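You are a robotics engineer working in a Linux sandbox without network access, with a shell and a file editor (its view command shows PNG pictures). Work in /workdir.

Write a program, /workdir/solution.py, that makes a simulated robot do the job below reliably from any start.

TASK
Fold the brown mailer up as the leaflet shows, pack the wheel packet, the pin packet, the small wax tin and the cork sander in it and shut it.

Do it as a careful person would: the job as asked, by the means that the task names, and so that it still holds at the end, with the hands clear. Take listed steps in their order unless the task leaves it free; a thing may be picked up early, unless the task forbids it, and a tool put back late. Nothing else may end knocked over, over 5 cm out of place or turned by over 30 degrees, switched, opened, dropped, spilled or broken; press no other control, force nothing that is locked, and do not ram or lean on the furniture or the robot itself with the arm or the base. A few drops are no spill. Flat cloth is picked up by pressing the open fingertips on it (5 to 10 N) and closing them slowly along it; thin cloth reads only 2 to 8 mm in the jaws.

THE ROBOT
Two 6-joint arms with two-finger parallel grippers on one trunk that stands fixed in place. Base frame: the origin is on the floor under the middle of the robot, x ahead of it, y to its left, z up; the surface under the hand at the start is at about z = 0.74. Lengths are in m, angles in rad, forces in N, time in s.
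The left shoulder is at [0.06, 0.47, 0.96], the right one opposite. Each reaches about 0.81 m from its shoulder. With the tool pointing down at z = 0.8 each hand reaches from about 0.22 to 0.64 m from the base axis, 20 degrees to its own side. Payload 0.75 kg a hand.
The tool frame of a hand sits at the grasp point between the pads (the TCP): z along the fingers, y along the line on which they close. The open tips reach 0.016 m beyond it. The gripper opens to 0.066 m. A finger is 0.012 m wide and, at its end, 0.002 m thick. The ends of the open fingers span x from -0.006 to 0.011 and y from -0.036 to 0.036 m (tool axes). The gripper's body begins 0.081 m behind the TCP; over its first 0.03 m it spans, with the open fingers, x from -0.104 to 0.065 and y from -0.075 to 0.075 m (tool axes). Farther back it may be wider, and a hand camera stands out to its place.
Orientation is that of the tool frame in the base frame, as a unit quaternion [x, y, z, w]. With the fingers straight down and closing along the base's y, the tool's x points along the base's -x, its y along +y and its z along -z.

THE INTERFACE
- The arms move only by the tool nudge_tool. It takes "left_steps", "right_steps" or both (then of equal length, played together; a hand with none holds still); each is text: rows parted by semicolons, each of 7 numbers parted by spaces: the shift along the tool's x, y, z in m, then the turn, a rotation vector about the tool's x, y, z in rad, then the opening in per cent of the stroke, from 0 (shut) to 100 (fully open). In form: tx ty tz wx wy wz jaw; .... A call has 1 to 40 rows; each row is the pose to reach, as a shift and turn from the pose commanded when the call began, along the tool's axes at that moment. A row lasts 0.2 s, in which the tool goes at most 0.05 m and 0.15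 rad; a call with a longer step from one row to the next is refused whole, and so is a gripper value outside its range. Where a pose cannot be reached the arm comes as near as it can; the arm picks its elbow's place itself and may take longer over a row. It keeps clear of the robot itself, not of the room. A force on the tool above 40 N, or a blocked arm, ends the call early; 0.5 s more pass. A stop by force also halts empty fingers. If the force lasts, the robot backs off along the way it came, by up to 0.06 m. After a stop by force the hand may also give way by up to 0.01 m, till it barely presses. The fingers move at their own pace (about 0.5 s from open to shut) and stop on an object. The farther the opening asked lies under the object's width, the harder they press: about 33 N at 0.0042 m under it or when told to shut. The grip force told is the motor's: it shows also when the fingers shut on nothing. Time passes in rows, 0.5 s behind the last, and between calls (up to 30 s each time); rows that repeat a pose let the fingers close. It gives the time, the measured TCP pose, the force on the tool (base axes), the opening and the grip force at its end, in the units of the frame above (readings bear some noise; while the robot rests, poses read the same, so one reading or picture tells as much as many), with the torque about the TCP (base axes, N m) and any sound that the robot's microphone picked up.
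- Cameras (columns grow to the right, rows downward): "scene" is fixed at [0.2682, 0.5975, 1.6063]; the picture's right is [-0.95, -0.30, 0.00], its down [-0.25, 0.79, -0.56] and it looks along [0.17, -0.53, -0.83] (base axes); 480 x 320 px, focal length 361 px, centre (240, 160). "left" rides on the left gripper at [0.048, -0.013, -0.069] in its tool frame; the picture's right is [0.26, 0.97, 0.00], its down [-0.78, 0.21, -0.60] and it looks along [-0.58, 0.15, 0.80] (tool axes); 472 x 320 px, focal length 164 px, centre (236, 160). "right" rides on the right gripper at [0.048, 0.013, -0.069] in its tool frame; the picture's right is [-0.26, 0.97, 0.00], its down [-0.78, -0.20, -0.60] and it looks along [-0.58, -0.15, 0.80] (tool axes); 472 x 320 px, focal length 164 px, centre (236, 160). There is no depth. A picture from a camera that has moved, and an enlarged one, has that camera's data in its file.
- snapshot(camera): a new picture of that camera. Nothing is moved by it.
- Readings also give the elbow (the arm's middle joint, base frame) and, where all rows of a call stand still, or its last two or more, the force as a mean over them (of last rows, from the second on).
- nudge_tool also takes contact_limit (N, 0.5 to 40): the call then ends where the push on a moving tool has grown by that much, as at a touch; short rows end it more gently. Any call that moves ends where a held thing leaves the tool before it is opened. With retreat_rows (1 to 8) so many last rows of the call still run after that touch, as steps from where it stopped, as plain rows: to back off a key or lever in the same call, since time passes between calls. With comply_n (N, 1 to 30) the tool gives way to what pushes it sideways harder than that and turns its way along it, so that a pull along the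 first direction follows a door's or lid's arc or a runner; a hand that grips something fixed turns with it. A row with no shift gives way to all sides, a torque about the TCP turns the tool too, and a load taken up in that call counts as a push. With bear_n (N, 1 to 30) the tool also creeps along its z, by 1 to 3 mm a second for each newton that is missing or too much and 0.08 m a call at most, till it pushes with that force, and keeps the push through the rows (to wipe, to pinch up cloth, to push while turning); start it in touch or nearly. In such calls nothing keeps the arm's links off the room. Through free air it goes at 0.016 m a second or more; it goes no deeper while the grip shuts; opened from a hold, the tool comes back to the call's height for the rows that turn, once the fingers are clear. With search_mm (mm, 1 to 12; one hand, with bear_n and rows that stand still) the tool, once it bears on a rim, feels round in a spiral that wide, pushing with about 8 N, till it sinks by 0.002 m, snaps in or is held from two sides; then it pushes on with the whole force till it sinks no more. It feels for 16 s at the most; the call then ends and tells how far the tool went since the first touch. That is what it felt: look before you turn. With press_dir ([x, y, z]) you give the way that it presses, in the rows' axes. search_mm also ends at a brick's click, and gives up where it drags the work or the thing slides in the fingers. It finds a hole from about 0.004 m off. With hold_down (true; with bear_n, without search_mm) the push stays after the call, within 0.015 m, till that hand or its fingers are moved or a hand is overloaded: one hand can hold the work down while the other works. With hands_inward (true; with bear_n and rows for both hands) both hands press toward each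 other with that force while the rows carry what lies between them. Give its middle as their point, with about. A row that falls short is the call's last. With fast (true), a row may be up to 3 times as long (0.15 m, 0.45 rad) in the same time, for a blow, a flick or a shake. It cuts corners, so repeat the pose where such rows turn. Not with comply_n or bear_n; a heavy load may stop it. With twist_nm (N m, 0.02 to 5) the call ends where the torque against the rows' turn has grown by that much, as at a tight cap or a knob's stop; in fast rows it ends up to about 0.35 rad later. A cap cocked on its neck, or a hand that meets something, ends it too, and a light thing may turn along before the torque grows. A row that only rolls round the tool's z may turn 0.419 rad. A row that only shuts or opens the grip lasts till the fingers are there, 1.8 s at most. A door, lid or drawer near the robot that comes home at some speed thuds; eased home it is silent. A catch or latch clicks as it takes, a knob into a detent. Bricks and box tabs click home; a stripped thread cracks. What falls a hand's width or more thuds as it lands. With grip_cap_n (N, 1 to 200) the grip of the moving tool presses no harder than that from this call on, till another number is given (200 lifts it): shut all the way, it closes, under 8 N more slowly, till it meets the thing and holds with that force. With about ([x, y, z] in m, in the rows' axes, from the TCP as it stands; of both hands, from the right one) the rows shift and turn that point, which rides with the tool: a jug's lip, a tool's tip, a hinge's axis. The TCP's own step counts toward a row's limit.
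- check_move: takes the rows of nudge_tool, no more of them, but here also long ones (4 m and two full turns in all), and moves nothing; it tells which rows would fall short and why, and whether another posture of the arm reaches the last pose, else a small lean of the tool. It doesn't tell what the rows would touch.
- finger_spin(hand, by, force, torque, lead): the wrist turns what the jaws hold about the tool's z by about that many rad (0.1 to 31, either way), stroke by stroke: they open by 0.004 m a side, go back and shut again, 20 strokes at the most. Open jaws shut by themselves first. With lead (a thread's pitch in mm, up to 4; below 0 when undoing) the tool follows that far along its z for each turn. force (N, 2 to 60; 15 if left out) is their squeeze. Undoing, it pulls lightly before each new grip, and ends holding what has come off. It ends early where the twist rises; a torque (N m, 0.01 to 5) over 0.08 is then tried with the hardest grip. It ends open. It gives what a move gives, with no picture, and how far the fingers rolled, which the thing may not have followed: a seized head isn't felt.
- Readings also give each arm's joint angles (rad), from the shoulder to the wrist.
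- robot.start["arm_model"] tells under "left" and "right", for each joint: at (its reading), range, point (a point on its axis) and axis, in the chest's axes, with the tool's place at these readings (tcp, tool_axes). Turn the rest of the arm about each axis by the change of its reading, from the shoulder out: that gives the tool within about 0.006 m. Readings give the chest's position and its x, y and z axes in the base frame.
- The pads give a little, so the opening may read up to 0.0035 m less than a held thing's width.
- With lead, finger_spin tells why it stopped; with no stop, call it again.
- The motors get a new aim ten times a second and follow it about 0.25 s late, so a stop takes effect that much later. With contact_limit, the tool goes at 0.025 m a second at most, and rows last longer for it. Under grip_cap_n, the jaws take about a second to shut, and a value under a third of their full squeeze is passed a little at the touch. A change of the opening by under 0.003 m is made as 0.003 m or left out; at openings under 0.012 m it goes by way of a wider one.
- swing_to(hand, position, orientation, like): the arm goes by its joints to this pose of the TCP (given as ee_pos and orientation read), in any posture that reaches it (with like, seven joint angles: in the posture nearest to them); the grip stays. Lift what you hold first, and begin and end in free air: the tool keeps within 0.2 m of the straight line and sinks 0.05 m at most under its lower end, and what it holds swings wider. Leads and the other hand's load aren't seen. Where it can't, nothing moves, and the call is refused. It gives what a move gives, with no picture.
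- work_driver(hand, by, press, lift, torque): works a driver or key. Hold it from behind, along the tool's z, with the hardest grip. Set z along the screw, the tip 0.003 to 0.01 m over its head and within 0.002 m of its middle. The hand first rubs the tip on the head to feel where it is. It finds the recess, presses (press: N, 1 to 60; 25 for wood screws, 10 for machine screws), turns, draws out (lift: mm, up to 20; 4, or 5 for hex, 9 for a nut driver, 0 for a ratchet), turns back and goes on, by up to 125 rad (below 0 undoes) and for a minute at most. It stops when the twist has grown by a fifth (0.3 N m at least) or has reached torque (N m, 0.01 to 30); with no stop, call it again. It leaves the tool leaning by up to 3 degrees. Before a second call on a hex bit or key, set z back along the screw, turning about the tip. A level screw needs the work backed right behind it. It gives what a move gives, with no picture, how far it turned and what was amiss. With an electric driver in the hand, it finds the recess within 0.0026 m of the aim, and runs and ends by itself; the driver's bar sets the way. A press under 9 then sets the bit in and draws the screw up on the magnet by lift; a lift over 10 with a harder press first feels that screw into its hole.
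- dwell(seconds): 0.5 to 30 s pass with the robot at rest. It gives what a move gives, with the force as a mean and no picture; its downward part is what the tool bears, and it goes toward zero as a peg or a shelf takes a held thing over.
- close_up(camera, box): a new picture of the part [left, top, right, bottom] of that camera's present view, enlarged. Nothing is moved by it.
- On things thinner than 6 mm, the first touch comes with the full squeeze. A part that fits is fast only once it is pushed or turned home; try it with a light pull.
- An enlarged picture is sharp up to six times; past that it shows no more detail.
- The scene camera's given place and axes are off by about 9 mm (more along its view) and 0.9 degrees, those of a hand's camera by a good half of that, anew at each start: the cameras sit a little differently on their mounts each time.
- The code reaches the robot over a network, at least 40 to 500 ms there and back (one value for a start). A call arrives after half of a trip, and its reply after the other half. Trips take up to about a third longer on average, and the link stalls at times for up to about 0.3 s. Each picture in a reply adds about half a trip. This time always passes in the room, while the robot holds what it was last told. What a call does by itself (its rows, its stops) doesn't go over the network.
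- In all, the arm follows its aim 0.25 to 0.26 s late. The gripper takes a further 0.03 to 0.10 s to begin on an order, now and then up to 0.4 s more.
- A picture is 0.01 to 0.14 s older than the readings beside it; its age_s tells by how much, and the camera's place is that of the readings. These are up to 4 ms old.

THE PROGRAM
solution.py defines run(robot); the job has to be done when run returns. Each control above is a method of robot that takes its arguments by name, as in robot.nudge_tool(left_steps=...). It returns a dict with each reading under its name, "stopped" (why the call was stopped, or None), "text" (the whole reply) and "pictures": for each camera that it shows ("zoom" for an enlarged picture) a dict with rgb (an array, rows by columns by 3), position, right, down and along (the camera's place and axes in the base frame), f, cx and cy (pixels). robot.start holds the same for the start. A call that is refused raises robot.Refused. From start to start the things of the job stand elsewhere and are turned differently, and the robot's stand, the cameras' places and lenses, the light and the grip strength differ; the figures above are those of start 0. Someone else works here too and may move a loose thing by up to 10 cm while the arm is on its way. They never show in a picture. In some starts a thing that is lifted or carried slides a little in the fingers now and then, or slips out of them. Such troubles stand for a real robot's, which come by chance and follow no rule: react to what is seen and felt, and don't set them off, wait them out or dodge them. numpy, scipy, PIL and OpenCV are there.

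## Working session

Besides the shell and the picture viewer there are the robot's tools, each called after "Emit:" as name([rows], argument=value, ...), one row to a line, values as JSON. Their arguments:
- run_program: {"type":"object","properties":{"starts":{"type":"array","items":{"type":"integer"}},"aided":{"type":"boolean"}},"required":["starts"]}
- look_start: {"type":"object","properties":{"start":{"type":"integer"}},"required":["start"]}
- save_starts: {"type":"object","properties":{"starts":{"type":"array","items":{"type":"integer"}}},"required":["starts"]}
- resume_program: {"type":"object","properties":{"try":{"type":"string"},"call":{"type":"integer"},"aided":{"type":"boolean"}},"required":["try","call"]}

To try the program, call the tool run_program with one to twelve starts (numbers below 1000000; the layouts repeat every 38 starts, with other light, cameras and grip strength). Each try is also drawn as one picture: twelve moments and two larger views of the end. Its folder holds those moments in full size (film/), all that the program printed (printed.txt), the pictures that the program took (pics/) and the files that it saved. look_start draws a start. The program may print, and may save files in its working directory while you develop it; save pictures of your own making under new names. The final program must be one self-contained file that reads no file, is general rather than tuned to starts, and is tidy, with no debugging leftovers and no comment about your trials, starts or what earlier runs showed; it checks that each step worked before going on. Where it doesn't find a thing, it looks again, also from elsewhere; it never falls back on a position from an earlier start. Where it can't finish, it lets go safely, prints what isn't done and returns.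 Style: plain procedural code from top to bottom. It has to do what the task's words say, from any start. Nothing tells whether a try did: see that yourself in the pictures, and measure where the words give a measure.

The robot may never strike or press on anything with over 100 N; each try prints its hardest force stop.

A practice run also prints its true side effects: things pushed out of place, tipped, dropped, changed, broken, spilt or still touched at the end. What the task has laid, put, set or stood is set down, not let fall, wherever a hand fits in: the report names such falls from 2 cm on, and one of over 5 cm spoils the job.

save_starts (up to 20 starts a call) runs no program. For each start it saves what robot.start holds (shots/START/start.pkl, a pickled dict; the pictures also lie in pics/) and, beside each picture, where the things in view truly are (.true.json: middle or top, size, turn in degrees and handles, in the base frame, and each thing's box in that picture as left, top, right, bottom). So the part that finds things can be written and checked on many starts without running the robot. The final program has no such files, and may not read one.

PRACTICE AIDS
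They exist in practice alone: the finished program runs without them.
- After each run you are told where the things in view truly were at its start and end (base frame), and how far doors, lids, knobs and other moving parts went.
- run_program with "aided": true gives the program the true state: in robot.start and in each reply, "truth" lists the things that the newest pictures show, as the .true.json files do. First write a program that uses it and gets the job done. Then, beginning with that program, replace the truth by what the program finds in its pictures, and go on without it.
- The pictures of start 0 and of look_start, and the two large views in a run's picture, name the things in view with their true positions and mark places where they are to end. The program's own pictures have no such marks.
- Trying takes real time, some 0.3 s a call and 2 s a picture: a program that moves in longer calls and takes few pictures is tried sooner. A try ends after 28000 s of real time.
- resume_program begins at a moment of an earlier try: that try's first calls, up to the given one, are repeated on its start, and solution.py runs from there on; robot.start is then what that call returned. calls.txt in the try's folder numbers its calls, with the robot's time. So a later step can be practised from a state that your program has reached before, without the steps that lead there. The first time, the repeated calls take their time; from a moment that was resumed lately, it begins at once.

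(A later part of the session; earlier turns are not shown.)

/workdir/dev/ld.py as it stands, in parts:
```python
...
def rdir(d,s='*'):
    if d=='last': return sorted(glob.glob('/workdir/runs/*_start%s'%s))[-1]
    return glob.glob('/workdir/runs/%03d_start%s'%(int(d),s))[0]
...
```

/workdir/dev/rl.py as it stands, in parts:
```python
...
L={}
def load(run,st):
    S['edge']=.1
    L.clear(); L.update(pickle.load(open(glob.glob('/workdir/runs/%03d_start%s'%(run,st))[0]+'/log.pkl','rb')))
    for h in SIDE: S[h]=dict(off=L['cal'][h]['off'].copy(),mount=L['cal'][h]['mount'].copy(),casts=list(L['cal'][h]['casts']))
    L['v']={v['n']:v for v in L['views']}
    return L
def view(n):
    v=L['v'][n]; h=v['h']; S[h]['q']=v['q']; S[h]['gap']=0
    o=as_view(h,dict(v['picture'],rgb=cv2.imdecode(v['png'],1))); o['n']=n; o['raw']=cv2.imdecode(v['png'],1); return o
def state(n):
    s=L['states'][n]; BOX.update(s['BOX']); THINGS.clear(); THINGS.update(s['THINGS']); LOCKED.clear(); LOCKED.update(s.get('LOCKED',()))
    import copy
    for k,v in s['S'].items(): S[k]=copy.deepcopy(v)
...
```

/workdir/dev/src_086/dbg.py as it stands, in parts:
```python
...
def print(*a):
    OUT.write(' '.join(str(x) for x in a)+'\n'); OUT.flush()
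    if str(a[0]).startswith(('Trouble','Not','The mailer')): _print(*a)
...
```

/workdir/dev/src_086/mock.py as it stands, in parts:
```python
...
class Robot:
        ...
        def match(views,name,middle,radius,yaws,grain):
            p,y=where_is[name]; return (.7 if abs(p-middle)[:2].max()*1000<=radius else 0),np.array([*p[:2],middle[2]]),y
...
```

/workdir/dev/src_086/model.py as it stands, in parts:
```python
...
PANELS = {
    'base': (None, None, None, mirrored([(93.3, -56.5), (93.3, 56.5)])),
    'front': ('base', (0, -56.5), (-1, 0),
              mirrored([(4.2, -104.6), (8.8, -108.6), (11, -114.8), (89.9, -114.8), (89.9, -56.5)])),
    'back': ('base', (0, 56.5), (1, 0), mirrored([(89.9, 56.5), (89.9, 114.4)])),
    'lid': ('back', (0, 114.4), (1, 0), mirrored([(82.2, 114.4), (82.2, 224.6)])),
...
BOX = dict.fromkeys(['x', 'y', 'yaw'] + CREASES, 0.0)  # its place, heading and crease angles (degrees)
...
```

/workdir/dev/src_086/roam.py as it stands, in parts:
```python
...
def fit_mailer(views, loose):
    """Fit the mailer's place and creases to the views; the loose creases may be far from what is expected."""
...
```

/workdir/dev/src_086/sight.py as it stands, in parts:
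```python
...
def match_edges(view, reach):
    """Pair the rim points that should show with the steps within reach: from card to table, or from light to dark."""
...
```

View /tmp/v.png

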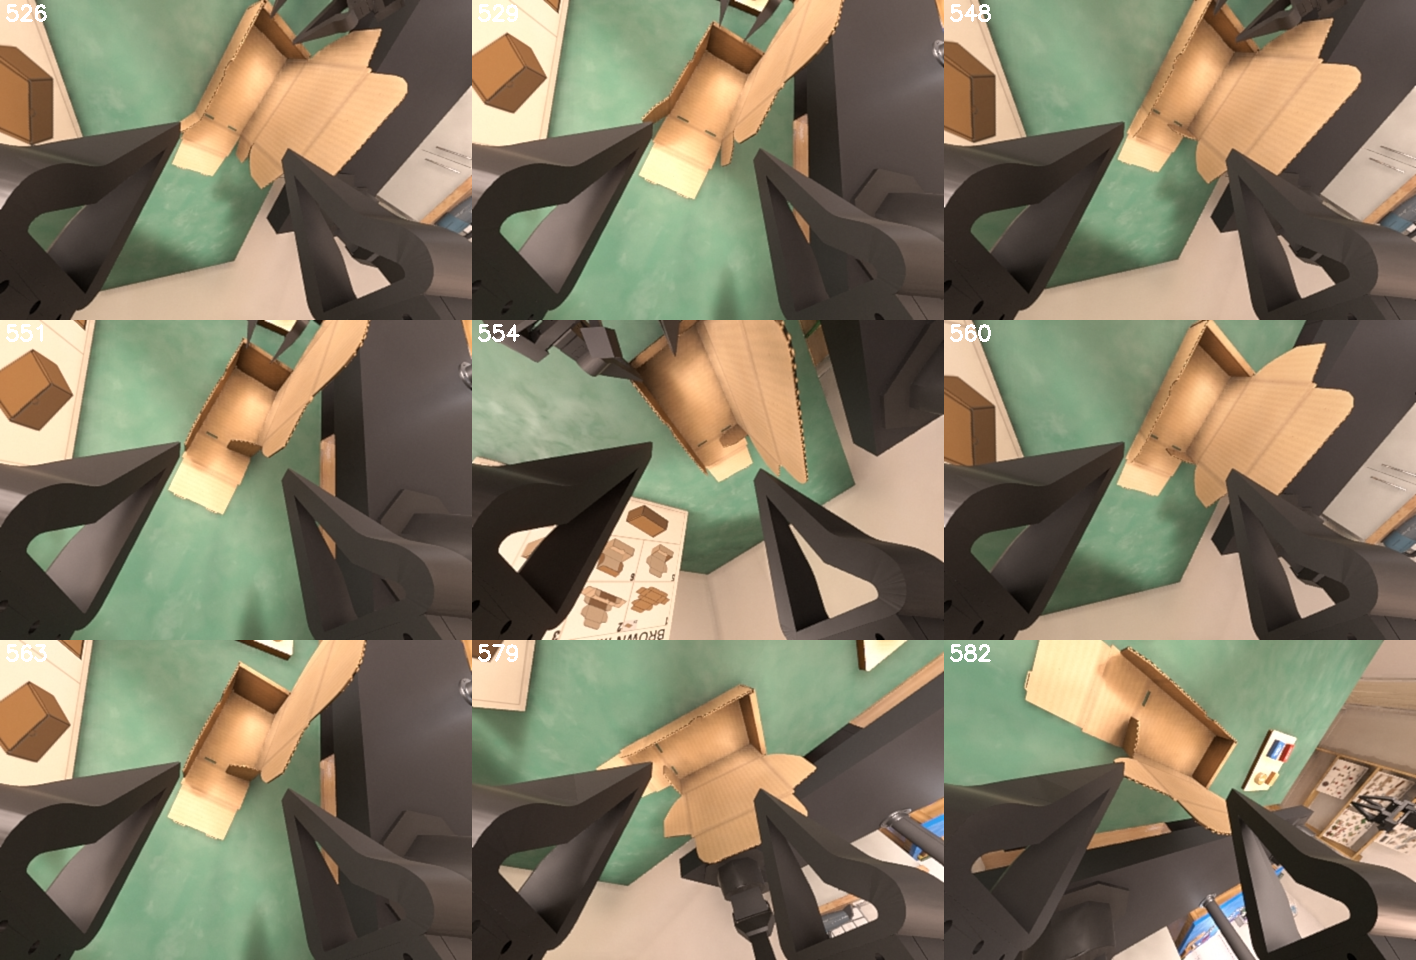

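```bash
cd /workdir && cat src/dbg.py src/mk.py && python3 src/mk.py upto=9 && cat dev/o.sh
```

```text
# ---- development only ----
import pickle, sys, copy
np.set_printoptions(precision=1, suppress=True, linewidth=200)
LOG=[]; TR={}; SEEN=[]; LAST={}; N=[0]; VIEWS=[]
OUT=open('out.txt','w')
_print=print
def print(*a):
    OUT.write(' '.join(str(x) for x in a)+'\n'); OUT.flush()
    if str(a[0]).startswith(('Trouble','Not','The mailer')): _print(*a)
SHORT={'front wall':'front','back wall':'back','lid':'lid','tuck flap':'flap'}
for _s,_t in(('left','L'),('right','R')):
    SHORT.update({_s+' outer wall':'outer'+_t,_s+' wall top':'top'+_t,_s+' inner wall':'inner'+_t,_s+' front ear':'earF'+_t,_s+' back ear':'earB'+_t,_s+' lid wing':'wing'+_t})
def _truth(r):
    if 'truth' in r:
        SEEN.clear()
        for t in r['truth']:
            n=t['name'].replace('brown mailer ',''); n=SHORT.get(n,n); TR[n]=t; SEEN.append(n)
def chain():
    f=sys._getframe(2); o=[]
    while f and f.f_code.co_name not in('attempt','run'):
        if f.f_code.co_name[0]!='_' and f.f_code.co_name not in('call','play','<listcomp>','<genexpr>'): o.append(f.f_code.co_name)
        f=f.f_back
    return o[::-1]
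def boxerr():
    m=TR.get('brown mailer')
    if not m or 'brown mailer' not in SEEN: return ''
    d=(np.array(m['centre'])-W(0,0,1.5))@box_frame()[1]*1000
    return '| box %.0f %.0f %.0f y%.0f t%d'%(*d,(m['yaw']-BOX['yaw']+180)%360-180,m['tilt'])
def changed():
    o=[]
    for n in SEEN:
        if 'now' in TR[n]:
            if abs(TR[n]['now']-LAST.get(n,0))>1.5: o.append('%s=%.0f'%(n,TR[n]['now'])); LAST[n]=TR[n]['now']
        elif n in GOODS:
            c=np.array(TR[n]['centre'])
            c2=(c-TR['brown mailer']['centre'])@yawed(TR['brown mailer']['yaw']) if 'brown mailer' in TR else c
            if n in LAST and abs(c-LAST[n]).max()>.003 and abs(c2-LAST[n+'2']).max()>.003: o.append('%s=%s y%.0f t%d'%(n[:5],np.round((c-W(0,0,0))@box_frame()[1]*1000),TR[n]['yaw'],TR[n]['tilt'])); LAST[n]=c; LAST[n+'2']=c2
            LAST.setdefault(n,c); LAST.setdefault(n+'2',c2)
    return ' '.join(o)
_call0=call
def call(name,**args):
    r=_call0(name,**args); _truth(r); N[0]+=1; c=chain()
    if name=='nudge_tool' or name=='swing_to':
        h=args.get('hand') or ('left' if 'left_steps' in args else 'right'); ch=changed()
        extra=' '.join([l for l in r['text'].split('\n') if l.startswith('heard')]+([r['stopped'].replace('the commanded pose is now the measured one','').replace('stopped in ','').replace(' hand)',')')[:90]] if r['stopped'] else [])+([r['text'][r['text'].index('out of reach'):][50:150]] if 'out of reach' in r['text'] else []))
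        if ch or extra or not ('travel' in c or 'land' in c or 'settle' in c):
            print('  #%d'%N[0],'>'.join(c[1:] or c),h[0],(tip(h)-W(0,0,0))@box_frame()[1]*1000,'F%d,%d,%d'%tuple(S[h]['f']@box_frame()[1]),'g%.1f'%(S[h]['gap']*1000),boxerr(),ch,extra)
    return r
_as_view0=as_view
def as_view(h,picture):
    v=_as_view0(h,picture); v['n']=N[0]
    VIEWS.append(dict(n=N[0],h=h,q=v['q'],gap=S[h]['gap'],chain=chain(),picture={k:x for k,x in picture.items() if k!='rgb'},png=cv2.imencode('.png',picture['rgb'])[1],truth={k:TR[k] for k in SEEN},box=dict(BOX),things=dict(THINGS)))
    return v
STATES={}
def _keep(tag):
    STATES[N[0]]=dict(tag=tag,LOCKED=set(LOCKED),BOX=dict(BOX),THINGS=dict(THINGS),S={k:(copy.deepcopy(v) if k in SIDE else v) for k,v in S.items() if k!='robot'})
_fit0=fit_mailer
def fit_mailer(views,loose):
    e=dict(BOX); ok=_fit0(views,loose); LOG.append(dict(views=[v['n'] for v in views],loose=loose,expected=e,got=dict(BOX),ok=ok))
    bad=' '.join('%s=%.0f(%.0f)'%(n,BOX[n],TR[n]['now']) if n in SEEN else '%s=%.0f'%(n,BOX[n]) for n in CREASES if (n in loose and len(loose)<8) or (n in SEEN and abs(BOX[n]-TR[n]['now'])>5))
    print('#%d LOOK'%N[0],'ok' if ok else 'BAD',agreement(views),'%.3f %.3f %.1f'%(BOX['x'],BOX['y'],BOX['yaw']),boxerr(),bad); _keep('look')
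    return ok
_match0=match_thing
def match_thing(views,name,middle,radius,yaws,grain):
    r=_match0(views,name,middle,radius,yaws,grain); t=TR.get(name)
    print('#%d MATCH'%N[0],name,len(views),radius,'%.2f'%r[0],r[1]*1000,'%.0f'%r[2],*(['err',(r[1]-t['centre'])*1000-[0,0,9],'%.0f'%((r[2]-t['yaw']+90)%180-90)] if t else []))
    return r
_attempt0=attempt
def attempt(step,*args):
    print('#%d STEP'%N[0],step.__name__,*args); _keep('step'); return _attempt0(step,*args)
_cal0=calibrate
def calibrate():
    _cal0(); print('#%d CAL'%N[0],'%.3f %.3f %.1f'%(BOX['x'],BOX['y'],BOX['yaw']),boxerr(),*[np.degrees(S[h]['off']) for h in SIDE])
FINE={}
_play0=play
def play(h,rows,**o):
    n=next((FINE[c] for c in chain() if c in FINE),0) if 'bear_n' not in o and 'travel' not in chain() else 0
    if not n: return _play0(h,rows,**o)
    return all(_play0(h,rows[i:i+n],**o) for i in range(0,len(rows),n))
def save(): pickle.dump(dict(fits=LOG,views=VIEWS,states=STATES,cal={h:{k:S[h][k] for k in('off','mount','casts')} for h in SIDE}),open('log.pkl','wb'))
_run0=run; _steps0=steps
RESUME=None; FIRST=0; UPTO=99
def steps(): return _steps0()[FIRST:UPTO]
def run(robot):
    global calibrate,begin
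    if RESUME:
        def begin(robot):
            S.update(robot=robot); st=pickle.loads(RESUME); N[0]=st['n']
            for k,v in st['S'].items(): S[k]=v
            BOX.update(st['BOX']); THINGS.update(st['THINGS']); LOCKED.update(st.get('LOCKED',()))
        def calibrate(): pass
    try: _run0(robot)
    finally: save()
"""mk.py [final] | [upto=N] [run=R start=S call=N first=K]  -> solution.py"""
import sys,pickle,glob,py_compile
o=dict(a.split('=') if '=' in a else (a,1) for a in sys.argv[1:])
src=''.join(open('/workdir/src/%s.py'%f).read() for f in 'head kin arm model sight goods roam work pack lid main'.split())
if 'final' not in o:
    src+=open('/workdir/src/dbg.py').read()
    if 'upto' in o: src+='UPTO=%s\n'%o['upto']
    if 'run' in o:
        d=glob.glob('/workdir/runs/%03d_start%s'%(int(o['run']),o.get('start','*')))[0]; L=pickle.load(open(d+'/log.pkl','rb'))['states']
        n=int(o['call']); st=dict(L[n],n=n)
        src+='FIRST=%s\nRESUME=%r\n'%(o['first'],pickle.dumps(st,2))
    if 'fine' in o: src+='FINE=%r\n'%{k.split(':')[0]:int(k.split(':')[1]) for k in o['fine'].split(',')}
    if 'extra' in o: src+=open(o['extra']).read()
open('/workdir/solution.py','w').write(src); py_compile.compile('/workdir/solution.py',doraise=True)
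# o.sh RUN START [from-call] [to-call] [grep -v pattern]
f=$(ls -d /workdir/runs/$(printf %03d $1)_start$2)/out.txt
awk -v a=${3:-0} -v b=${4:-99999} '{ if (match($0,/#[0-9]+/)) n=substr($0,RSTART+1,RLENGTH-1)+0; if (n>=a && n<=b) print }' $f | grep -v "${5:-heights\|>pinch>}" | sed -E 's/>go>follow//; s/np.float64//g; s/ +/ /g; s/\[ /[/; s/stopped in row [0-9]+ \([a-z ]+\): //' | cut -c1-${W:-150}
```

```bash
cd /workdir && cat src/arm.py
```

```text
def note_readings(reply):
    """Keep each arm's pose, joint angles, force and finger gap."""
    for h in SIDE:
        if h + '_ee_pos' in reply:
            a = S[h]
            a['p'] = np.array(reply[h + '_ee_pos'])
            a['R'] = Rot.from_quat(reply[h + '_orientation']).as_matrix()
            a['q'] = np.delete(reply[h + '_joint angles'], 2)
            a['q'][:3] += np.linalg.lstsq(jacobian(h, a['q'])[:3, :3], a['p'] - pose_of(h, a['q'])[0], rcond=0.05)[0]
            a['f'] = np.array(reply.get(h + '_mean force', reply[h + '_ft_force']))
            a['gap'] = reply[h + '_finger_gap']
    return reply


def call(name, **args):
    """Use one of the robot's controls, and count the clicks that it hears."""
    try:
        reply = getattr(S['robot'], name)(**args)
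    except S['robot'].Refused as refusal:
        raise Trouble('%s was refused: %s' % (name, refusal))
    S['clicks'] += sum(row.count('click') for row in reply['text'].split('\n') if row.startswith('heard'))
    return note_readings(reply)


def tip_pose(h, q):
    """Where the fingertips truly are at these joint readings."""
    p, R = pose_of(h, q + S[h]['off'])
    return p + R @ TIP, R


def tip(h):
    return tip_pose(h, S[h]['q'])[0]


def finger(h, way):
    """The tip of the finger that lies toward this way."""
    P, R = tip_pose(h, S[h]['q'])
    return P + R[:, 1] * np.sign(R[:, 1] @ way) * S[h]['gap'] / 2


def aim(h):
    return tip_pose(h, S[h]['want'])


def reading_for(h, P, R):
    q = joints(h, P - R @ TIP, R)
    return None if q is None else q - S[h]['off']


def easy(h, P, R):
    """Whether the arm takes this pose well inside its joints' ranges."""
    q = reading_for(h, P, R)
    if q is None:
        return False
    return q[1] < 1.15 and 0.4 < q[2] < 2.68 and abs(q[3]) < 2.7 and 0.3 < q[4] < 2.1 and abs(q[5]) < 2.9


def handy(h, P, z, y):
    """Tool axes along z and y, turned the way round that twists the wrist less."""
    ways = [frame(z, y), frame(z, -y)]
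    twists = [reading_for(h, P, R) for R in ways]
    return ways[int(np.argmin([9 if q is None else abs(q[5]) for q in twists]))]


def lag(h, q, way):
    """How far the command must lead each joint as it moves this way (-1 to 1) against its friction."""
    load, trim = weight(q), S[h]['trim']
    friction = np.array([0.003, 0.003 + 0.019 * load, 0.007, 0.003, 0.005, 0.003])
    sag = np.array([0, 0.026 * load, 0.004, 0, 0, 0])
    return way * friction - sag + np.where(way > 0, trim[0], trim[1]) * np.abs(way)


def settle(h):
    """Command the pose that the arm reads, so that the command is known again."""
    a = S[h]
    a['cmd'], a['want'], a['pressing'] = (a['p'], a['R']), a['q'].copy(), False
    call('swing_to', hand=h, position=a['p'].tolist(), orientation=Rot.from_matrix(a['R']).as_quat().tolist())


def spaced(p, R, points, step, turn):
    """The way from a pose straight through points, each (place, axes, opening in mm), in steps of at most this size."""
    steps = []
    for p1, R1, jaw in points:
        w = turn_of(R.T @ R1)
        n = max(1, int(np.ceil(max(np.linalg.norm(p1 - p) / step, np.linalg.norm(w) / turn) - 1e-6)))
        steps += [(p + (p1 - p) * k / n, R @ rotv(w * k / n), jaw) for k in range(1, n + 1)]
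        p, R = p1, R1
    return steps


def line(h, points, step=0.03, turn=0.1):
    """Joint rows that take the fingertips straight through the points."""
    rows = [(reading_for(h, P, R), jaw) for P, R, jaw in spaced(*aim(h), points, step, turn)]
    if any(q is None for q, _ in rows):
        raise Trouble('the %s arm cannot reach %s' % (h, np.round(points[-1][0], 3)))
    return rows


def sweep(h, q0, q1):
    """Joint angles on the way from q0 to q1, all turning evenly."""
    n = int(max(np.abs(q1 - q0).max() / 0.1, np.abs((q1 - q0)[[1, 2, 4]].sum()) / 0.1,
                np.linalg.norm(pose_of(h, q1)[0] - pose_of(h, q0)[0]) / 0.035)) + 1
    return stages([q0, q1], n)


def percent(jaw):
    return np.clip(jaw / 10 / STROKE, 0, 100)


def play(h, rows, holding=False, learn=False, push=0, **options):
    """Play joint rows, each (angles, opening in mm), leading the joints by their lag and by a push in N.

    Where the robot stops because a thing leaves the fingers, go on; or give False, if it was to be held.
    With learn, the miss at the end trims the lag for later moves.
    """
    a = S[h]
    start, last, steps, stops = a['q'], a['q'], [], 0
    for q, jaw in rows:
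        a['way'], last = np.clip(a['way'] + (q - last) / 0.0015, -1, 1), q
        steps.append((*pose_of(h, q + lag(h, q, a['way']) - (jacobian(h, q)[2] * push / STIFF if push else 0)), jaw))
    while steps:
        (p0, R0), steps = a['cmd'], spaced(*a['cmd'], steps, 0.048, 0.145)
        turns = [turn_of(R0.T @ R) for _, R, _ in steps[:40]]
        n = next((k for k, w in enumerate(turns) if np.linalg.norm(w) > 2.8), len(turns))
        numbers = [[*(R0.T @ (p - p0)), *w, percent(jaw)] for (p, _, jaw), w in zip(steps[:n], turns)]
        text = ';'.join(' '.join('%.6f' % x for x in row) for row in numbers)
        a['cmd'], a['jaw'] = steps[n - 1][:2], steps[n - 1][2]
        reply = call('nudge_tool', **{h + '_steps': text}, **options)
        if reply['stopped'] or 'out of reach' in reply['text']:
            settle(h)
            stops += 1
            if 'left the tool' not in str(reply['stopped']) or stops > 12:
                raise Trouble(reply['stopped'] or 'a move of the %s arm fell short' % h)
            if holding:
                return False
            n = min(int(re.search(r'row (\d+)', reply['stopped'])[1]), len(steps) - 1)
        steps = steps[n:]
    a['want'] = rows[-1][0]
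    if learn:
        moved = (np.abs(a['way']) > 0.99) & ((a['q'] - start) * a['way'] > 0.004)
        miss = np.clip(a['want'] - a['q'], -0.01, 0.01) * moved
        a['trim'] += 0.6 * np.array([miss * (a['way'] > 0), miss * (a['way'] < 0)])
    return True


def follow(h, points, step=0.03, turn=0.1, **options):
    return play(h, line(h, points, step, turn), **options)


def go(h, P, R=None, jaw=None, **options):
    follow(h, [(P, aim(h)[1] if R is None else R, S[h]['jaw'] if jaw is None else jaw)], **options)


def away(h, shift):
    """Draw the hand off from what it touches."""
    go(h, aim(h)[0] + shift, step=0.015)
    if S[h]['pressing']:
        settle(h)


def bear(h, points, force, **options):
    """Follow the points while pushing straight down with this force."""
    S[h]['pressing'] = True
    return follow(h, points, holding=True, bear_n=force, press_dir=(S[h]['cmd'][1].T @ -UP).tolist(), **options)


def press(h, force, points=None, **options):
    """As bear, by default on the spot, with the command leading each soft joint so that the fingers don't drag."""
    points = points or [(*aim(h), S[h]['jaw'])] * 7
    follow(h, points[:1] * 2, push=0.8 * force)
    bear(h, points, force, push=0.8 * force, **options)


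def land(h, P, force=4):
    """Lower the fingertips onto whatever lies at P until they press lightly."""
    go(h, P + UP * 0.018, step=0.015, learn=True)
    go(h, P + UP * 0.006, step=0.006, learn=True)
    free = S[h]['f'][2]
    for z in np.arange(0.0045, -0.012, -0.0015):
        go(h, P + UP * z)
        if S[h]['f'][2] - free > force:
            return
    raise Trouble('the %s hand felt nothing where the mailer should be' % h)


def grip(h, jaw, force=200):
    """Move only the fingers; gives the gap in mm at which they come to rest."""
    S[h]['jaw'] = jaw
    for _ in range(4):
        gap = S[h]['gap']
        call('nudge_tool', **{h + '_steps': '0 0 0 0 0 0 %.1f' % percent(jaw)}, grip_cap_n=force)
        if abs(S[h]['gap'] - gap) < 0.001 or abs(S[h]['gap'] - jaw / 1000) < 0.001:
            break
    return S[h]['gap'] * 1000


def begin(robot):
    """Set up what is known of each arm; off and mount are the errors of its joints' readings and of its camera."""
    S.update(robot=robot, clicks=0, edge=0.1)
    for h in SIDE:
        S[h] = dict(off=np.zeros(6), mount=np.zeros(6), way=np.zeros(6), trim=np.zeros((2, 6)), casts=[])
    note_readings(robot.start)
    for h in SIDE:
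        a, picture = S[h], robot.start['pictures'][h]
        a['lens'] = a['R'].T @ (picture['position'] - a['p'])
        a['ray'] = a['R'].T @ unit(picture['along'] - 0.36 * picture['down'])  # passes just clear of the fingers
    call('dwell', seconds=0.5)
    for h in SIDE:
        settle(h)
        S[h]['jaw'] = S[h]['gap'] * 1000
```

Emit:
run_program(starts=[1015], aided=true)

```text
start 1015: the program ran to its end; ended at 1477 s after 689 calls; force stops 3, the hardest at 45 N; side effects: none; picture: runs/088_start1015/film.png
truly, at the start (base frame, m): brown mailer middle [0.351, 0.218, 0.741], turned -76.0 degrees; wheel packet middle [0.423, -0.056, 0.765], turned -6.0 degrees; brown mailer inside top [0.355, 0.219, 0.743], turned -76.0 degrees; pin packet middle [0.421, -0.128, 0.765], turned 7.0 degrees; small wax tin middle [0.329, -0.056, 0.765], turned -90.0 degrees; cork sander middle [0.329, -0.128, 0.765], turned -12.0 degrees; goods board middle [0.375, -0.09, 0.748], turned -90.0 degrees; brown mailer right inner wall middle [0.397, 0.037, 0.741], turned to 0.0 degrees (shut 90.0, open 0.0); brown mailer right wall top middle [0.389, 0.068, 0.741], turned to 0.0 degrees (shut 90.0, open 0.0); brown mailer right front ear middle [0.297, 0.086, 0.741], turned to -0.0 degrees (shut 90.0, open 0.0); brown mailer right outer wall middle [0.381, 0.099, 0.741], turned to -0.0 degrees (shut 90.0, open 0.0); brown mailer front wall middle [0.268, 0.197, 0.741], turned to 0.0 degrees (shut 90.0, open 0.0); brown mailer back wall middle [0.434, 0.239, 0.741], turned to -0.0 degrees (shut 90.0, open 0.0); brown mailer left outer wall middle [0.321, 0.337, 0.741], turned to -0.0 degrees (shut 90.0, open 0.0); brown mailer left front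 ear middle [0.241, 0.308, 0.741], turned to -0.0 degrees (shut 90.0, open 0.0); brown mailer left back ear middle [0.404, 0.35, 0.741], turned to 0.0 degrees (shut 90.0, open 0.0)
truly, at the end (base frame, m): brown mailer middle [0.403, 0.177, 0.741], turned 48.0 degrees; wheel packet middle [0.423, -0.056, 0.765], turned -6.0 degrees; pin packet middle [0.421, -0.128, 0.765], turned 7.0 degrees; small wax tin middle [0.329, -0.056, 0.765], turned -90.0 degrees; cork sander middle [0.329, -0.128, 0.765], turned -12.0 degrees; goods board middle [0.375, -0.09, 0.748], turned -90.0 degrees; brown mailer right lid wing middle [0.465, 0.26, 0.833], turned to 0.3 degrees (shut 90.0, open 0.0); brown mailer right back ear middle [0.442, 0.266, 0.769], turned to 83.5 degrees (shut 90.0, open 0.0); brown mailer right inner wall middle [0.528, 0.314, 0.749], turned to 0.2 degrees (shut 90.0, open 0.0); brown mailer right wall top middle [0.507, 0.291, 0.742], turned to 11.2 degrees (shut 90.0, open 0.0); brown mailer right outer wall middle [0.485, 0.267, 0.742], turned to 0.1 degrees (shut 90.0, open 0.0); brown mailer lid middle [0.395, 0.184, 0.833], turned to 51.8 degrees (shut 90.0, open 0.0); brown mailer tuck flap middle [0.426, 0.156, 0.891], turned to -56.9 degrees (shut 90.0, open 0.0)
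truly, parts that move: brown mailer right inner wall turns from 90 (shut) to 0 (open) degrees: 0 at the start, -0.1 to 11.2 on the way, 0.2 at the end; brown mailer right wall top turns from 90 (shut) to 0 (open) degrees: 0 at the start, -0.5 to 26.8 on the way, 11.2 at the end; brown mailer right front ear turns from 90 (shut) to 0 (open) degrees: -0 at the start, -55.8 to 2.7 on the way, 2.6 at the end; brown mailer right outer wall turns from 90 (shut) to 0 (open) degrees: -0 at the start, -4.1 to 2.7 on the way, 0.1 at the end; brown mailer front wall turns from 90 (shut) to 0 (open) degrees: 0 at the start, 0 to 155.7 on the way, 89.9 at the end; brown mailer back wall turns from 90 (shut) to 0 (open) degrees: -0 at the start, -0.1 to 153.8 on the way, 91.3 at the end; brown mailer left outer wall turns from 90 (shut) to 0 (open) degrees: -0 at the start, -0 to 90.4 on the way, 89.5 at the end; brown mailer left front ear turns from 90 (shut) to 0 (open) degrees: -0 at the start, -55.4 to 148.2 on the way, 89.5 at the end
Trouble: the mailer was not found again
Trouble: stopped in row 1 (left hand): the force on the tool passed its limit at 45 N (the readings are from after the stop); the commanded pose is now the measured one
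Trouble: stopped in row 1 (left hand): the force on the tool passed its limit at 44 N (the readings are from after the stop); the commanded pose is now the measured one
Trouble: stopped in row 1 (left hand): the force on the tool passed its limit at 43 N (the readings are from after the stop); the commanded pose is now the measured one
Trouble: the left arm cannot reach [0.5 0.2 0.9]
Not done: raise the right outer wall
```

```bash
cd /workdir && W=190 dev/o.sh 88 1015 425 560
```

```text
 #431 press_tabs>press>follow l [-88.4 -29.8 60.9] F0,1,13 g0.0 | box 3 -1 -0 y0 t0 topL=89 innerL=91 
 #432 press_tabs>press>bear>follow l [-89. -29.7 60.9] F3,-6,13 g0.0 | box 3 -1 -0 y0 t0 
 #433 press_tabs>press>follow l [-88.7 -29.8 60.6] F-2,6,19 g0.0 | box 3 -1 -0 y0 t0 
 #434 press_tabs>press>bear>follow l [-89.3 -29.8 60.6] F3,-8,24 g0.0 | box 3 -1 1 y0 t0 topL=91 innerL=89 
 #435 press_tabs>away l [-89.9 -29. 116.8] F0,-1,-4 g0.0 | box 3 -1 1 y0 t0 
#442 LOOK ok (804, 12) 0.410 0.309 -124.2 | box 3 -1 1 y0 t0 
#442 STEP move_mailer -1 (0.43, 0.3, 145) (0.39, 0.24, 75)
 #444 park>lift_off>away r [188.8 1.5 43. ] F-8,-1,-3 g66.1 | box 4 -0 1 y0 t0 
#451 LOOK ok (897, 13) 0.410 0.308 -124.2 | box 3 -1 1 y0 t0 
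 #453 approach l [-88.4 -18.1 74. ] F0,1,2 g36.0 | box 3 -1 1 y0 t0 
 #454 approach l [-89.1 -17.9 51.5] F0,2,2 g36.0 | box 3 -1 1 y0 t0 
 #455 approach l [-90.5 -17.2 33.7] F0,2,1 g36.0 | box 3 -1 1 y0 t0 
 #456 pinch>grip l [-90.6 -17.6 33.2] F0,0,3 g8.6 | box 2 -1 -0 y0 t0 
 #457 pinch>grip l [-90.7 -17.6 33.1] F0,1,5 g8.6 | box 2 -1 -0 y0 t0 
 #458 carry>follow l [-21.1 111.4 34.2] F1,-8,0 g8.6 | box -1 20 1 y-91 t0 
 #459 carry>follow l [-49.2 151. 34.8] F-8,1,-2 g8.6 | box 1 75 2 y-70 t0 
 #460 grip l [-90.3 -17.8 35.6] F-2,-5,-2 g35.6 | box -2 4 -0 y0 t0 topL=89 
 #461 away l [-91.7 -19.2 106.6] F1,1,-3 g35.6 | box -2 4 -0 y0 t0 
#467 LOOK ok (755, 16) 0.389 0.241 -284.8 | box -3 3 -0 y-0 t0 
#467 STEP fold_ears 1
 #474 hold_down>press>follow r [-84.5 -14.9 64.1] F8,-2,18 g50.0 | box -3 3 -0 y-0 t0 topL=92 
 #475 hold_down>press>bear>follow r [-84. -13.2 64.2] F-4,1,16 g50.0 | box -3 3 -0 y-0 t0 
#481 LOOK ok (736, 15) 0.389 0.241 -284.9 | box -3 3 -0 y-0 t0 earFR=-28 earBR=-23
 #483 approach l [168.4 124.4 57.8] F0,0,2 g0.0 | box -3 3 -0 y-0 t0 
 #484 approach l [142.4 100.1 35.1] F0,4,2 g0.0 | box -3 3 -0 y-0 t0 
 #485 approach l [119.2 84.1 16.6] F-1,5,3 g0.0 | box -3 3 -0 y-0 t0 earBR=-14 
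 #486 approach l [118. 85.8 16.2] F2,-4,-3 g0.0 | box -3 3 -0 y-0 t0 
 #487 follow l [56.2 35.7 16.8] F0,6,1 g0.0 | box -8 0 -0 y-2 t0 topL=94 earBR=162 innerL=86 back=89 
 #488 follow l [109.7 21.2 17.1] F0,-3,-3 g0.0 | box -8 0 -0 y-2 t0 earBR=84 
 #489 away l [154.7 22.2 70.3] F-1,0,-3 g0.0 | box -8 0 -0 y-2 t0 
 #491 approach l [96.3 -91. 30.3] F0,-2,1 g46.6 | box -7 0 -0 y-2 t0 
 #492 approach l [95.9 -84.7 30.5] F0,-9,-2 g46.6 | box -7 0 -0 y-2 t0 
 #493 approach l [96.1 -80. 31.3] F-1,-9,-2 g46.6 | box -7 0 -0 y-2 t0 earFR=-25 
 #494 follow l [62.5 -41. 30.7] F0,-2,-3 g50.2 | box -8 1 -0 y-1 t0 earFR=3 front=91 
 #495 follow l [91.3 -44.4 31.1] F0,6,2 g63.4 | box -7 3 -0 y-1 t0 
 #496 away l [92. -44.4 101.7] F0,1,-3 g63.4 | box -7 3 -0 y-1 t0 
#502 LOOK BAD (766, 45) 0.388 0.237 -285.4 | box -2 3 -0 y-1 t0 earFR=69 earBR=83 topL=90(95)
#505 LOOK ok (1194, 90) 0.387 0.236 -285.6 | box -2 2 -0 y-0 t0 earFR=80 earBR=83(84) topL=90(95)
#505 STEP start_side 1 (0.39, 0.24, 75)
 #507 park>lift_off>away r [-76.4 -15. 103.5] F1,0,-3 g50.0 | box -3 3 -0 y-0 t0 
#514 LOOK ok (806, 51) 0.387 0.236 -285.4 | box -3 2 -0 y-1 t0 earFR=81(3)
 #516 approach l [-57.5 -55.9 75. ] F-1,-1,2 g40.0 | box -3 2 -0 y-1 t0 
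 #517 approach l [-41.4 -57.6 60. ] F-5,-8,-2 g40.0 | box -3 2 -0 y-1 t0 
 #518 approach l [-30. -55.8 44.3] F-1,-2,2 g40.0 | box -3 2 -0 y-1 t0 
 #519 pinch>grip l [-29.1 -56.1 43.4] F-1,0,2 g2.5 | box -2 3 1 y-1 t0 
 #520 pinch>grip l [-29. -56.1 43.4] F-3,-1,5 g2.5 | box -2 3 1 y-1 t0 
 #521 lead>follow l [114.4 -57.7 130.2] F-1,6,1 g2.7 | box 121 0 78 y-1 t31 
 #522 lead>follow l [-31.5 -64.3 71.5] F6,10,23 g3.1 | box 19 -4 73 y-5 t49 front=89 lid=2 
 #523 lead>follow l [-31.2 -63. 69.5] F-2,-2,27 g3.4 | box 20 -3 71 y-3 t48 
 #524 carry>follow l [-24.2 -63.6 65.7] F0,0,23 g2.9 | box 28 -5 63 y-4 t42 
 #525 let_go>grip l [-28.6 -58.3 51.2] F0,0,9 g25.7 | box 41 -11 8 y-6 t5 
 #526 let_go>away l [-62.9 -53.8 82.9] F5,8,0 g25.7 | box 33 -10 -0 y-7 t0 
#532 LOOK ok (733, 57) 0.412 0.271 -291.8 | box -4 3 -0 y-0 t0 outerR=4(1) earFR=80(3)
#538 LOOK ok (761, 57) 0.412 0.271 -291.7 | box -4 3 -0 y-0 t0 earFR=80(3)
 #540 approach l [-55.3 -56.2 76.3] F-2,-2,1 g39.8 | box -4 3 -0 y-0 t0 
 #541 approach l [-39.3 -57.6 58.9] F0,-1,2 g39.8 | box -4 3 -0 y-0 t0 
 #542 approach l [-29.8 -56.7 44.6] F0,-1,1 g39.8 | box -4 3 -0 y-0 t0 
 #543 pinch>grip l [-28.7 -56.9 44. ] F-1,-1,3 g2.5 | box -3 3 -0 y-0 t0 lid=0 
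 #544 pinch>grip l [-28.7 -56.9 44. ] F-1,-1,4 g2.5 | box -3 3 -0 y-0 t0 
 #545 lead>follow l [113.8 -56.9 130.2] F-3,7,1 g2.7 | box 119 2 77 y-0 t31 
 #546 lead>follow l [-29.1 -67.4 72. ] F3,8,25 g4.0 | box 20 -6 76 y-7 t49 
 #547 lead>follow l [-28.5 -65.9 71.4] F-2,-4,32 g4.1 | box 20 -4 75 y-5 t49 
 #548 carry>follow l [-58.4 -59.8 63.6] F6,2,16 g2.9 | box -15 1 89 y1 t72 
 #549 let_go>grip l [-32.7 -54.6 45. ] F3,2,4 g25.9 | box 22 -9 88 y-3 t71 
 #550 let_go>away l [-62.7 -53. 82.1] F3,5,0 g25.9 | box 22 -9 88 y-3 t71 
 #554 look>gaze>travel l [166.6 17.4 216.5] F2,-5,0 g65.9 | box 61 -5 67 y1 t46 outerR=2 
#556 LOOK BAD (177, 540) 0.335 0.217 -317.1 | box 111 8 67 y33 t46 outerR=77(2) earFR=80(3)
 #557 look>gaze>travel l [-76.3 -14.8 227.1] F6,4,1 g66.1 | box -98 17 96 y-97 t73 topR=18 innerR=11 back=91 lid=47 flap=4 
#559 LOOK BAD (119, 758) 0.399 0.245 -281.4 | box -104 31 96 y-101 t73 lid=3(47) outerR=104(3) topR=-1(18) innerR=-1(11) earFR=80(3)
#559 LOOK BAD (119, 734) 0.397 0.239 -285.7 | box -99 23 96 y-96 t73 lid=-1(47) flap=17(4) outerR=98(3) topR=-1(18) innerR=-1(11) earFR=-28(3) earBR=-37(84) wingR=5(0)
#559 LOOK BAD (100, 846) 0.366 0.259 -249.7 | box -96 55 96 y-132 t73 lid=-1(47) outerR=119(3) topR=-1(18) innerR=-1(11) earFR=80(3)
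 #560 look>gaze>travel l [156.7 -87.8 318.9] F-3,10,-5 g65.9 | box -69 -2 88 y-62 t70 innerR=1 topR=8 lid=26 
```

```bash
cd /workdir && cat dev/rl.py dev/py.sh; cat dev/refit.py 2>/dev/null | head -40; ls runs/*/log.pkl | wc -l; ls runs | sed 's/_.*//' | uniq -c | tail -30 | tr '\n' ' '
```

```text
"""offline harness for src: load(run,start) -> L ; view(n)"""
import sys,pickle,glob,numpy as np,cv2
src=''.join(open('/workdir/src/%s.py'%f).read() for f in 'head kin arm model sight goods roam work pack lid main'.split())
exec(compile(src,'src','exec'),globals())
np.set_printoptions(precision=2,suppress=True,linewidth=200)
SHORT={'front wall':'front','back wall':'back','lid':'lid','tuck flap':'flap'}
L={}
def load(run,st):
    S['edge']=.1
    L.clear(); L.update(pickle.load(open(glob.glob('/workdir/runs/%03d_start%s'%(run,st))[0]+'/log.pkl','rb')))
    for h in SIDE: S[h]=dict(off=L['cal'][h]['off'].copy(),mount=L['cal'][h]['mount'].copy(),casts=list(L['cal'][h]['casts']))
    L['v']={v['n']:v for v in L['views']}
    return L
def view(n):
    v=L['v'][n]; h=v['h']; S[h]['q']=v['q']; S[h]['gap']=0
    o=as_view(h,dict(v['picture'],rgb=cv2.imdecode(v['png'],1))); o['n']=n; o['raw']=cv2.imdecode(v['png'],1); return o
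def state(n):
    s=L['states'][n]; BOX.update(s['BOX']); THINGS.clear(); THINGS.update(s['THINGS']); LOCKED.clear(); LOCKED.update(s.get('LOCKED',()))
    import copy
    for k,v in s['S'].items(): S[k]=copy.deepcopy(v)
def draw(v,k=2,mode='rgb',text=''):
    im=np.uint8(np.clip(v['rgb']*150/np.percentile(v['rgb'],75),0,255)) if mode=='rgb' else np.uint8(np.dstack([np.clip(v['card'],0,1)*200,np.clip(-v['card'],0,1)*140,v['table']*50]))
    im=cv2.resize(im,None,fx=k,fy=k,interpolation=cv2.INTER_CUBIC); at,axes=camera(v)
    for o,(M,t) in zip(OUTLINES,placed()):
        X=(o@M.T+t-at)@axes
        if X[:,2].min()>.02: cv2.polylines(im,[np.int32(((pixels(v,X)+.5)*k-.5)*16)],True,(255,255,0),1,cv2.LINE_AA,4)
    cv2.putText(im,'%s %s'%(v['n'],text),(4,16),0,.55,(255,255,255),1); return im
def sheet(ims,cols=2):
    ims=list(ims)+[ims[0]*0]*(-len(ims)%cols)
    cv2.imwrite('/tmp/v.png',np.vstack([np.hstack(ims[i:i+cols]) for i in range(0,len(ims),cols)])[...,::-1])
cd /workdir/dev; PYTHONPATH=/workdir/dev:$PYTHONPATH python3 "$@"
"""refit.py RUN START.. : redo the first fit of each look with the present source"""
from rl import *
run=int(sys.argv[1])
for st in sys.argv[2:]:
    load(run,st); n=bad=0; ws=[]; errs=[]; prev=None
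    for f in L['fits']:
        k=f['views'][-1]
        if len(f['views'])!=2 or k==prev or k not in L['states']: continue
        prev=k; state(k); BOX.update(f['expected']); vs=[view(i) for i in f['views']]
        ok=fit_mailer(vs,f['loose']); a=agreement(vs); n+=1; bad+=not ok; ws.append(a[1]/max(1,a[0]))
        m=L['v'][k]['truth'].get('brown mailer')
        if m: errs.append(np.r_[(np.array(m['centre'])-W(0,0,1.5))[:2]*1000,(m['yaw']-BOX['yaw']+180)%360-180])
    print(st,'fits',n,'bad',bad,'wrong share med %.3f p90 %.3f max %.3f'%(np.median(ws),np.percentile(ws,90),max(ws)),'err sd',np.std(errs,0),flush=True)
135
      1 059       1 060       1 061       1 062       1 063       6 064       3 065       2 066       1 067       1 068       2 069       1 070       1 071       1 072       1 073       1 074       1 075       4 076       4 077       1 078       8 079      10 080      10 081       1 082       1 083      11 084       1 085      12 086      12 087       1 088 
```

```bash
cd /workdir && nproc && cat > /tmp/e1.py <<'E'
from rl import *
import os,re
from multiprocessing import Pool
def one(d):
    run,st=re.match(r'.*/(\d+)_start(\d+)',d).groups()
    out=[]
    try: load(int(run),st)
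    except Exception as e: return out
    prev=None
    for f in L['fits']:
        k=f['views'][-1]; loose=list(f['loose'])
        if len(loose)!=2 or not loose[0].startswith('earB') or not loose[1].startswith('earF') or k not in L['states'] or k==prev: continue
        prev=k
        try:
            state(k); vs=[view(i) for i in f['views']]
        except Exception as e: continue
        tr={}
        for i in f['views']:
            for n,t in L['v'][i]['truth'].items():
                if n in loose: tr[n]=t['now']
        after=f['expected'][loose[1]]>80 or f['expected'][loose[0]]>80
        BOX.update(f['expected'])
        if not after: BOX.update({loose[0]:85,loose[1]:86})
        ok=fit_mailer(vs,loose)
        E=[match_edges(v,2) for v in vs]
        idx={n:list(PANELS).index(n) for n in loose}
        out.append((run,st,k,len(vs),'after' if after else 'fake',ok,[(n,round(BOX[n]),tr.get(n),[int((e['seen']==idx[n]).sum()) for e in E],[int((e['wrong']==idx[n]).sum()) for e in E]) for n in loose]))
    return out
ds=sorted(d for d in glob.glob('/workdir/runs/*') if os.path.exists(d+'/log.pkl') and int(d.split('/')[-1][:3])>=76)
with Pool(4) as p: R=sum(p.map(one,ds,1),[])
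pickle.dump(R,open('/tmp/e1.pkl','wb'))
print(len(ds),len(R))
E
time dev/py.sh /tmp/e1.py
```

```text
2
52 161
real	2m46.321s
user	5m18.582s
sys	0m2.045s
```

```bash
cd /workdir && cat > /tmp/e2.py <<'E'
import pickle,numpy as np
R=pickle.load(open('/tmp/e1.pkl','rb'))
for kind in('after','fake'):
  for e in('earBL','earFL','earBR','earFR'):
    rows=[(sum(s),max(s),sum(w),a,t,r[0],r[1],r[5]) for r in R if r[4]==kind for n,a,t,s,w in r[6] if n==e and a>72]
    rows.sort(key=lambda x:x[0])
    n=sum(1 for r in R if r[4]==kind for x in r[6] if x[0]==e)
    print(kind,e,'n',n,'>72:',len(rows),'seen',[x[0] for x in rows][:40])
    for x in rows[:3] if kind=='after' else rows[-4:]: print('    ',x)
E
python3 /tmp/e2.py
```

```text
after earBL n 55 >72: 55 seen [51, 52, 53, 54, 54, 55, 55, 55, 56, 56, 57, 57, 59, 59, 59, 59, 60, 61, 61, 61, 61, 61, 61, 62, 62, 62, 63, 63, 63, 63, 63, 63, 64, 64, 64, 64, 64, 64, 65, 65]
     (51, 28, 0, 82, None, '076', '26', np.True_)
     (52, 28, 0, 81, None, '076', '26', np.True_)
     (53, 30, 4, 83, None, '084', '31', np.True_)
after earFL n 55 >72: 45 seen [37, 37, 40, 40, 40, 41, 42, 42, 42, 42, 43, 43, 43, 44, 44, 44, 45, 45, 45, 45, 45, 45, 46, 46, 46, 46, 46, 47, 48, 48, 48, 48, 48, 48, 48, 49, 50, 50, 50, 51]
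     (37, 34, 8, 83, None, '077', '36', np.True_)
     (37, 37, 1, 83, None, '084', '27', np.True_)
     (40, 40, 0, 80, None, '076', '26', np.True_)
after earBR n 43 >72: 42 seen [47, 47, 49, 51, 51, 51, 51, 54, 55, 55, 55, 55, 56, 56, 56, 56, 56, 56, 56, 57, 57, 57, 58, 58, 58, 59, 59, 59, 60, 62, 62, 64, 64, 66, 66, 66, 66, 66, 70, 71]
     (47, 38, 0, 82, None, '077', '36', np.True_)
     (47, 36, 0, 79, None, '079', '5', np.True_)
     (49, 39, 2, 83, 83.1, '081', '23', np.True_)
after earFR n 43 >72: 42 seen [25, 40, 41, 41, 41, 41, 41, 42, 42, 43, 43, 44, 44, 44, 44, 44, 46, 46, 47, 47, 47, 47, 48, 48, 49, 49, 50, 50, 50, 50, 50, 51, 51, 51, 51, 51, 52, 53, 54, 54]
     (25, 16, 41, 80, None, '088', '1015', True)
     (40, 40, 2, 80, None, '084', '37', np.True_)
     (41, 41, 0, 82, None, '079', '3', np.True_)
fake earBL n 31 >72: 0 seen []
fake earFL n 31 >72: 0 seen []
fake earBR n 32 >72: 3 seen [12, 25, 34]
     (12, 11, 46, 121, None, '084', '29', False)
     (25, 15, 61, 121, None, '084', '29', False)
     (34, 15, 65, 120, None, '084', '29', False)
fake earFR n 32 >72: 4 seen [10, 15, 16, 33]
     (10, 7, 52, 131, None, '080', '16', np.False_)
     (15, 13, 58, 91, None, '084', '29', False)
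     (16, 12, 47, 129, None, '081', '35', False)
     (33, 26, 60, 80, None, '084', '29', False)
```

```bash
cd /workdir && cat > /tmp/e2.py <<'E'
import pickle,numpy as np
R=pickle.load(open('/tmp/e1.pkl','rb'))
for r in R:
    if r[4]=='after' and any(a<=72 for n,a,t,s,w in r[6]): print(r[:3],r[5],[(n,a,t,sum(s),sum(w)) for n,a,t,s,w in r[6]])
for e in('earBL','earFL','earBR','earFR'):
    print(e,sorted(a for r in R if r[4]=='after' for n,a,t,s,w in r[6] if n==e))
    print(' flat',sorted(a for r in R if r[4]=='fake' for n,a,t,s,w in r[6] if n==e))
E
python3 /tmp/e2.py
```

```text
('076', '26', 392) True [('earBL', 82, None, 73, 0), ('earFL', 1, 6.9, 64, 0)]
('076', '26', 404) True [('earBL', 82, None, 63, 2), ('earFL', 0, None, 64, 0)]
('076', '26', 416) True [('earBL', 81, None, 52, 0), ('earFL', 7, None, 39, 0)]
('079', '3', 569) True [('earBR', -26, None, 45, 4), ('earFR', 82, None, 43, 0)]
('079', '5', 341) True [('earBL', 81, None, 69, 0), ('earFL', 64, None, 40, 2)]
('080', '12', 321) True [('earBL', 82, None, 59, 0), ('earFL', 65, None, 42, 0)]
('080', '16', 368) True [('earBL', 81, None, 67, 2), ('earFL', 67, None, 42, 0)]
('080', '8', 327) True [('earBL', 82, None, 55, 2), ('earFL', 67, None, 42, 0)]
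('084', '14', 364) True [('earBL', 79, None, 64, 3), ('earFL', 66, None, 43, 0)]
('084', '14', 379) True [('earBL', 79, None, 68, 0), ('earFL', 66, None, 43, 0)]
('084', '25', 320) True [('earBL', 81, None, 67, 0), ('earFL', 67, None, 41, 0)]
('088', '1015', 502) False [('earBR', 83, 84.4, 55, 7), ('earFR', 69, None, 22, 20)]
earBL [79, 79, 79, 80, 80, 80, 80, 80, 80, 80, 80, 81, 81, 81, 81, 81, 81, 81, 81, 81, 81, 81, 81, 81, 81, 81, 81, 81, 81, 81, 81, 81, 81, 81, 81, 82, 82, 82, 82, 82, 82, 82, 82, 82, 82, 82, 82, 82, 82, 82, 82, 83, 83, 83, 84]
 flat [1, 5, 6, 6, 6, 6, 6, 7, 7, 7, 7, 7, 7, 7, 7, 7, 7, 7, 7, 7, 7, 7, 7, 7, 7, 7, 7, 7, 7, 8, 8]
earFL [0, 1, 7, 64, 65, 66, 66, 67, 67, 67, 78, 79, 79, 80, 80, 80, 80, 81, 81, 81, 81, 81, 81, 81, 81, 81, 81, 81, 82, 82, 82, 82, 82, 82, 82, 83, 83, 83, 83, 83, 83, 83, 83, 83, 83, 84, 84, 84, 85, 85, 86, 86, 86, 87, 87]
 flat [-3, -2, -2, -1, -1, 0, 0, 0, 0, 0, 0, 1, 1, 1, 1, 1, 1, 1, 1, 1, 1, 1, 1, 2, 2, 2, 2, 3, 3, 4, 6]
earBR [-26, 79, 79, 79, 80, 80, 80, 80, 81, 81, 81, 81, 81, 81, 82, 82, 82, 82, 82, 82, 82, 82, 82, 82, 82, 82, 82, 82, 82, 83, 83, 83, 83, 83, 83, 83, 83, 83, 83, 83, 84, 84, 85]
 flat [-27, -27, -27, -26, -26, -25, -25, -25, -24, -24, -24, -24, -24, -24, -24, -24, -24, -23, -23, -23, -23, -23, -23, -23, -23, -23, -22, -21, -18, 120, 121, 121]
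earFR [69, 80, 80, 80, 80, 80, 80, 81, 81, 81, 81, 81, 81, 81, 81, 81, 81, 81, 82, 82, 82, 82, 82, 82, 82, 82, 82, 82, 82, 82, 83, 83, 83, 83, 83, 83, 83, 83, 84, 84, 84, 84, 84]
 flat [-36, -34, -34, -33, -31, -31, -31, -31, -30, -30, -29, -29, -29, -29, -29, -29, -29, -28, -28, -28, -28, -28, -28, -28, -28, -28, -28, -27, 80, 91, 129, 131]
```

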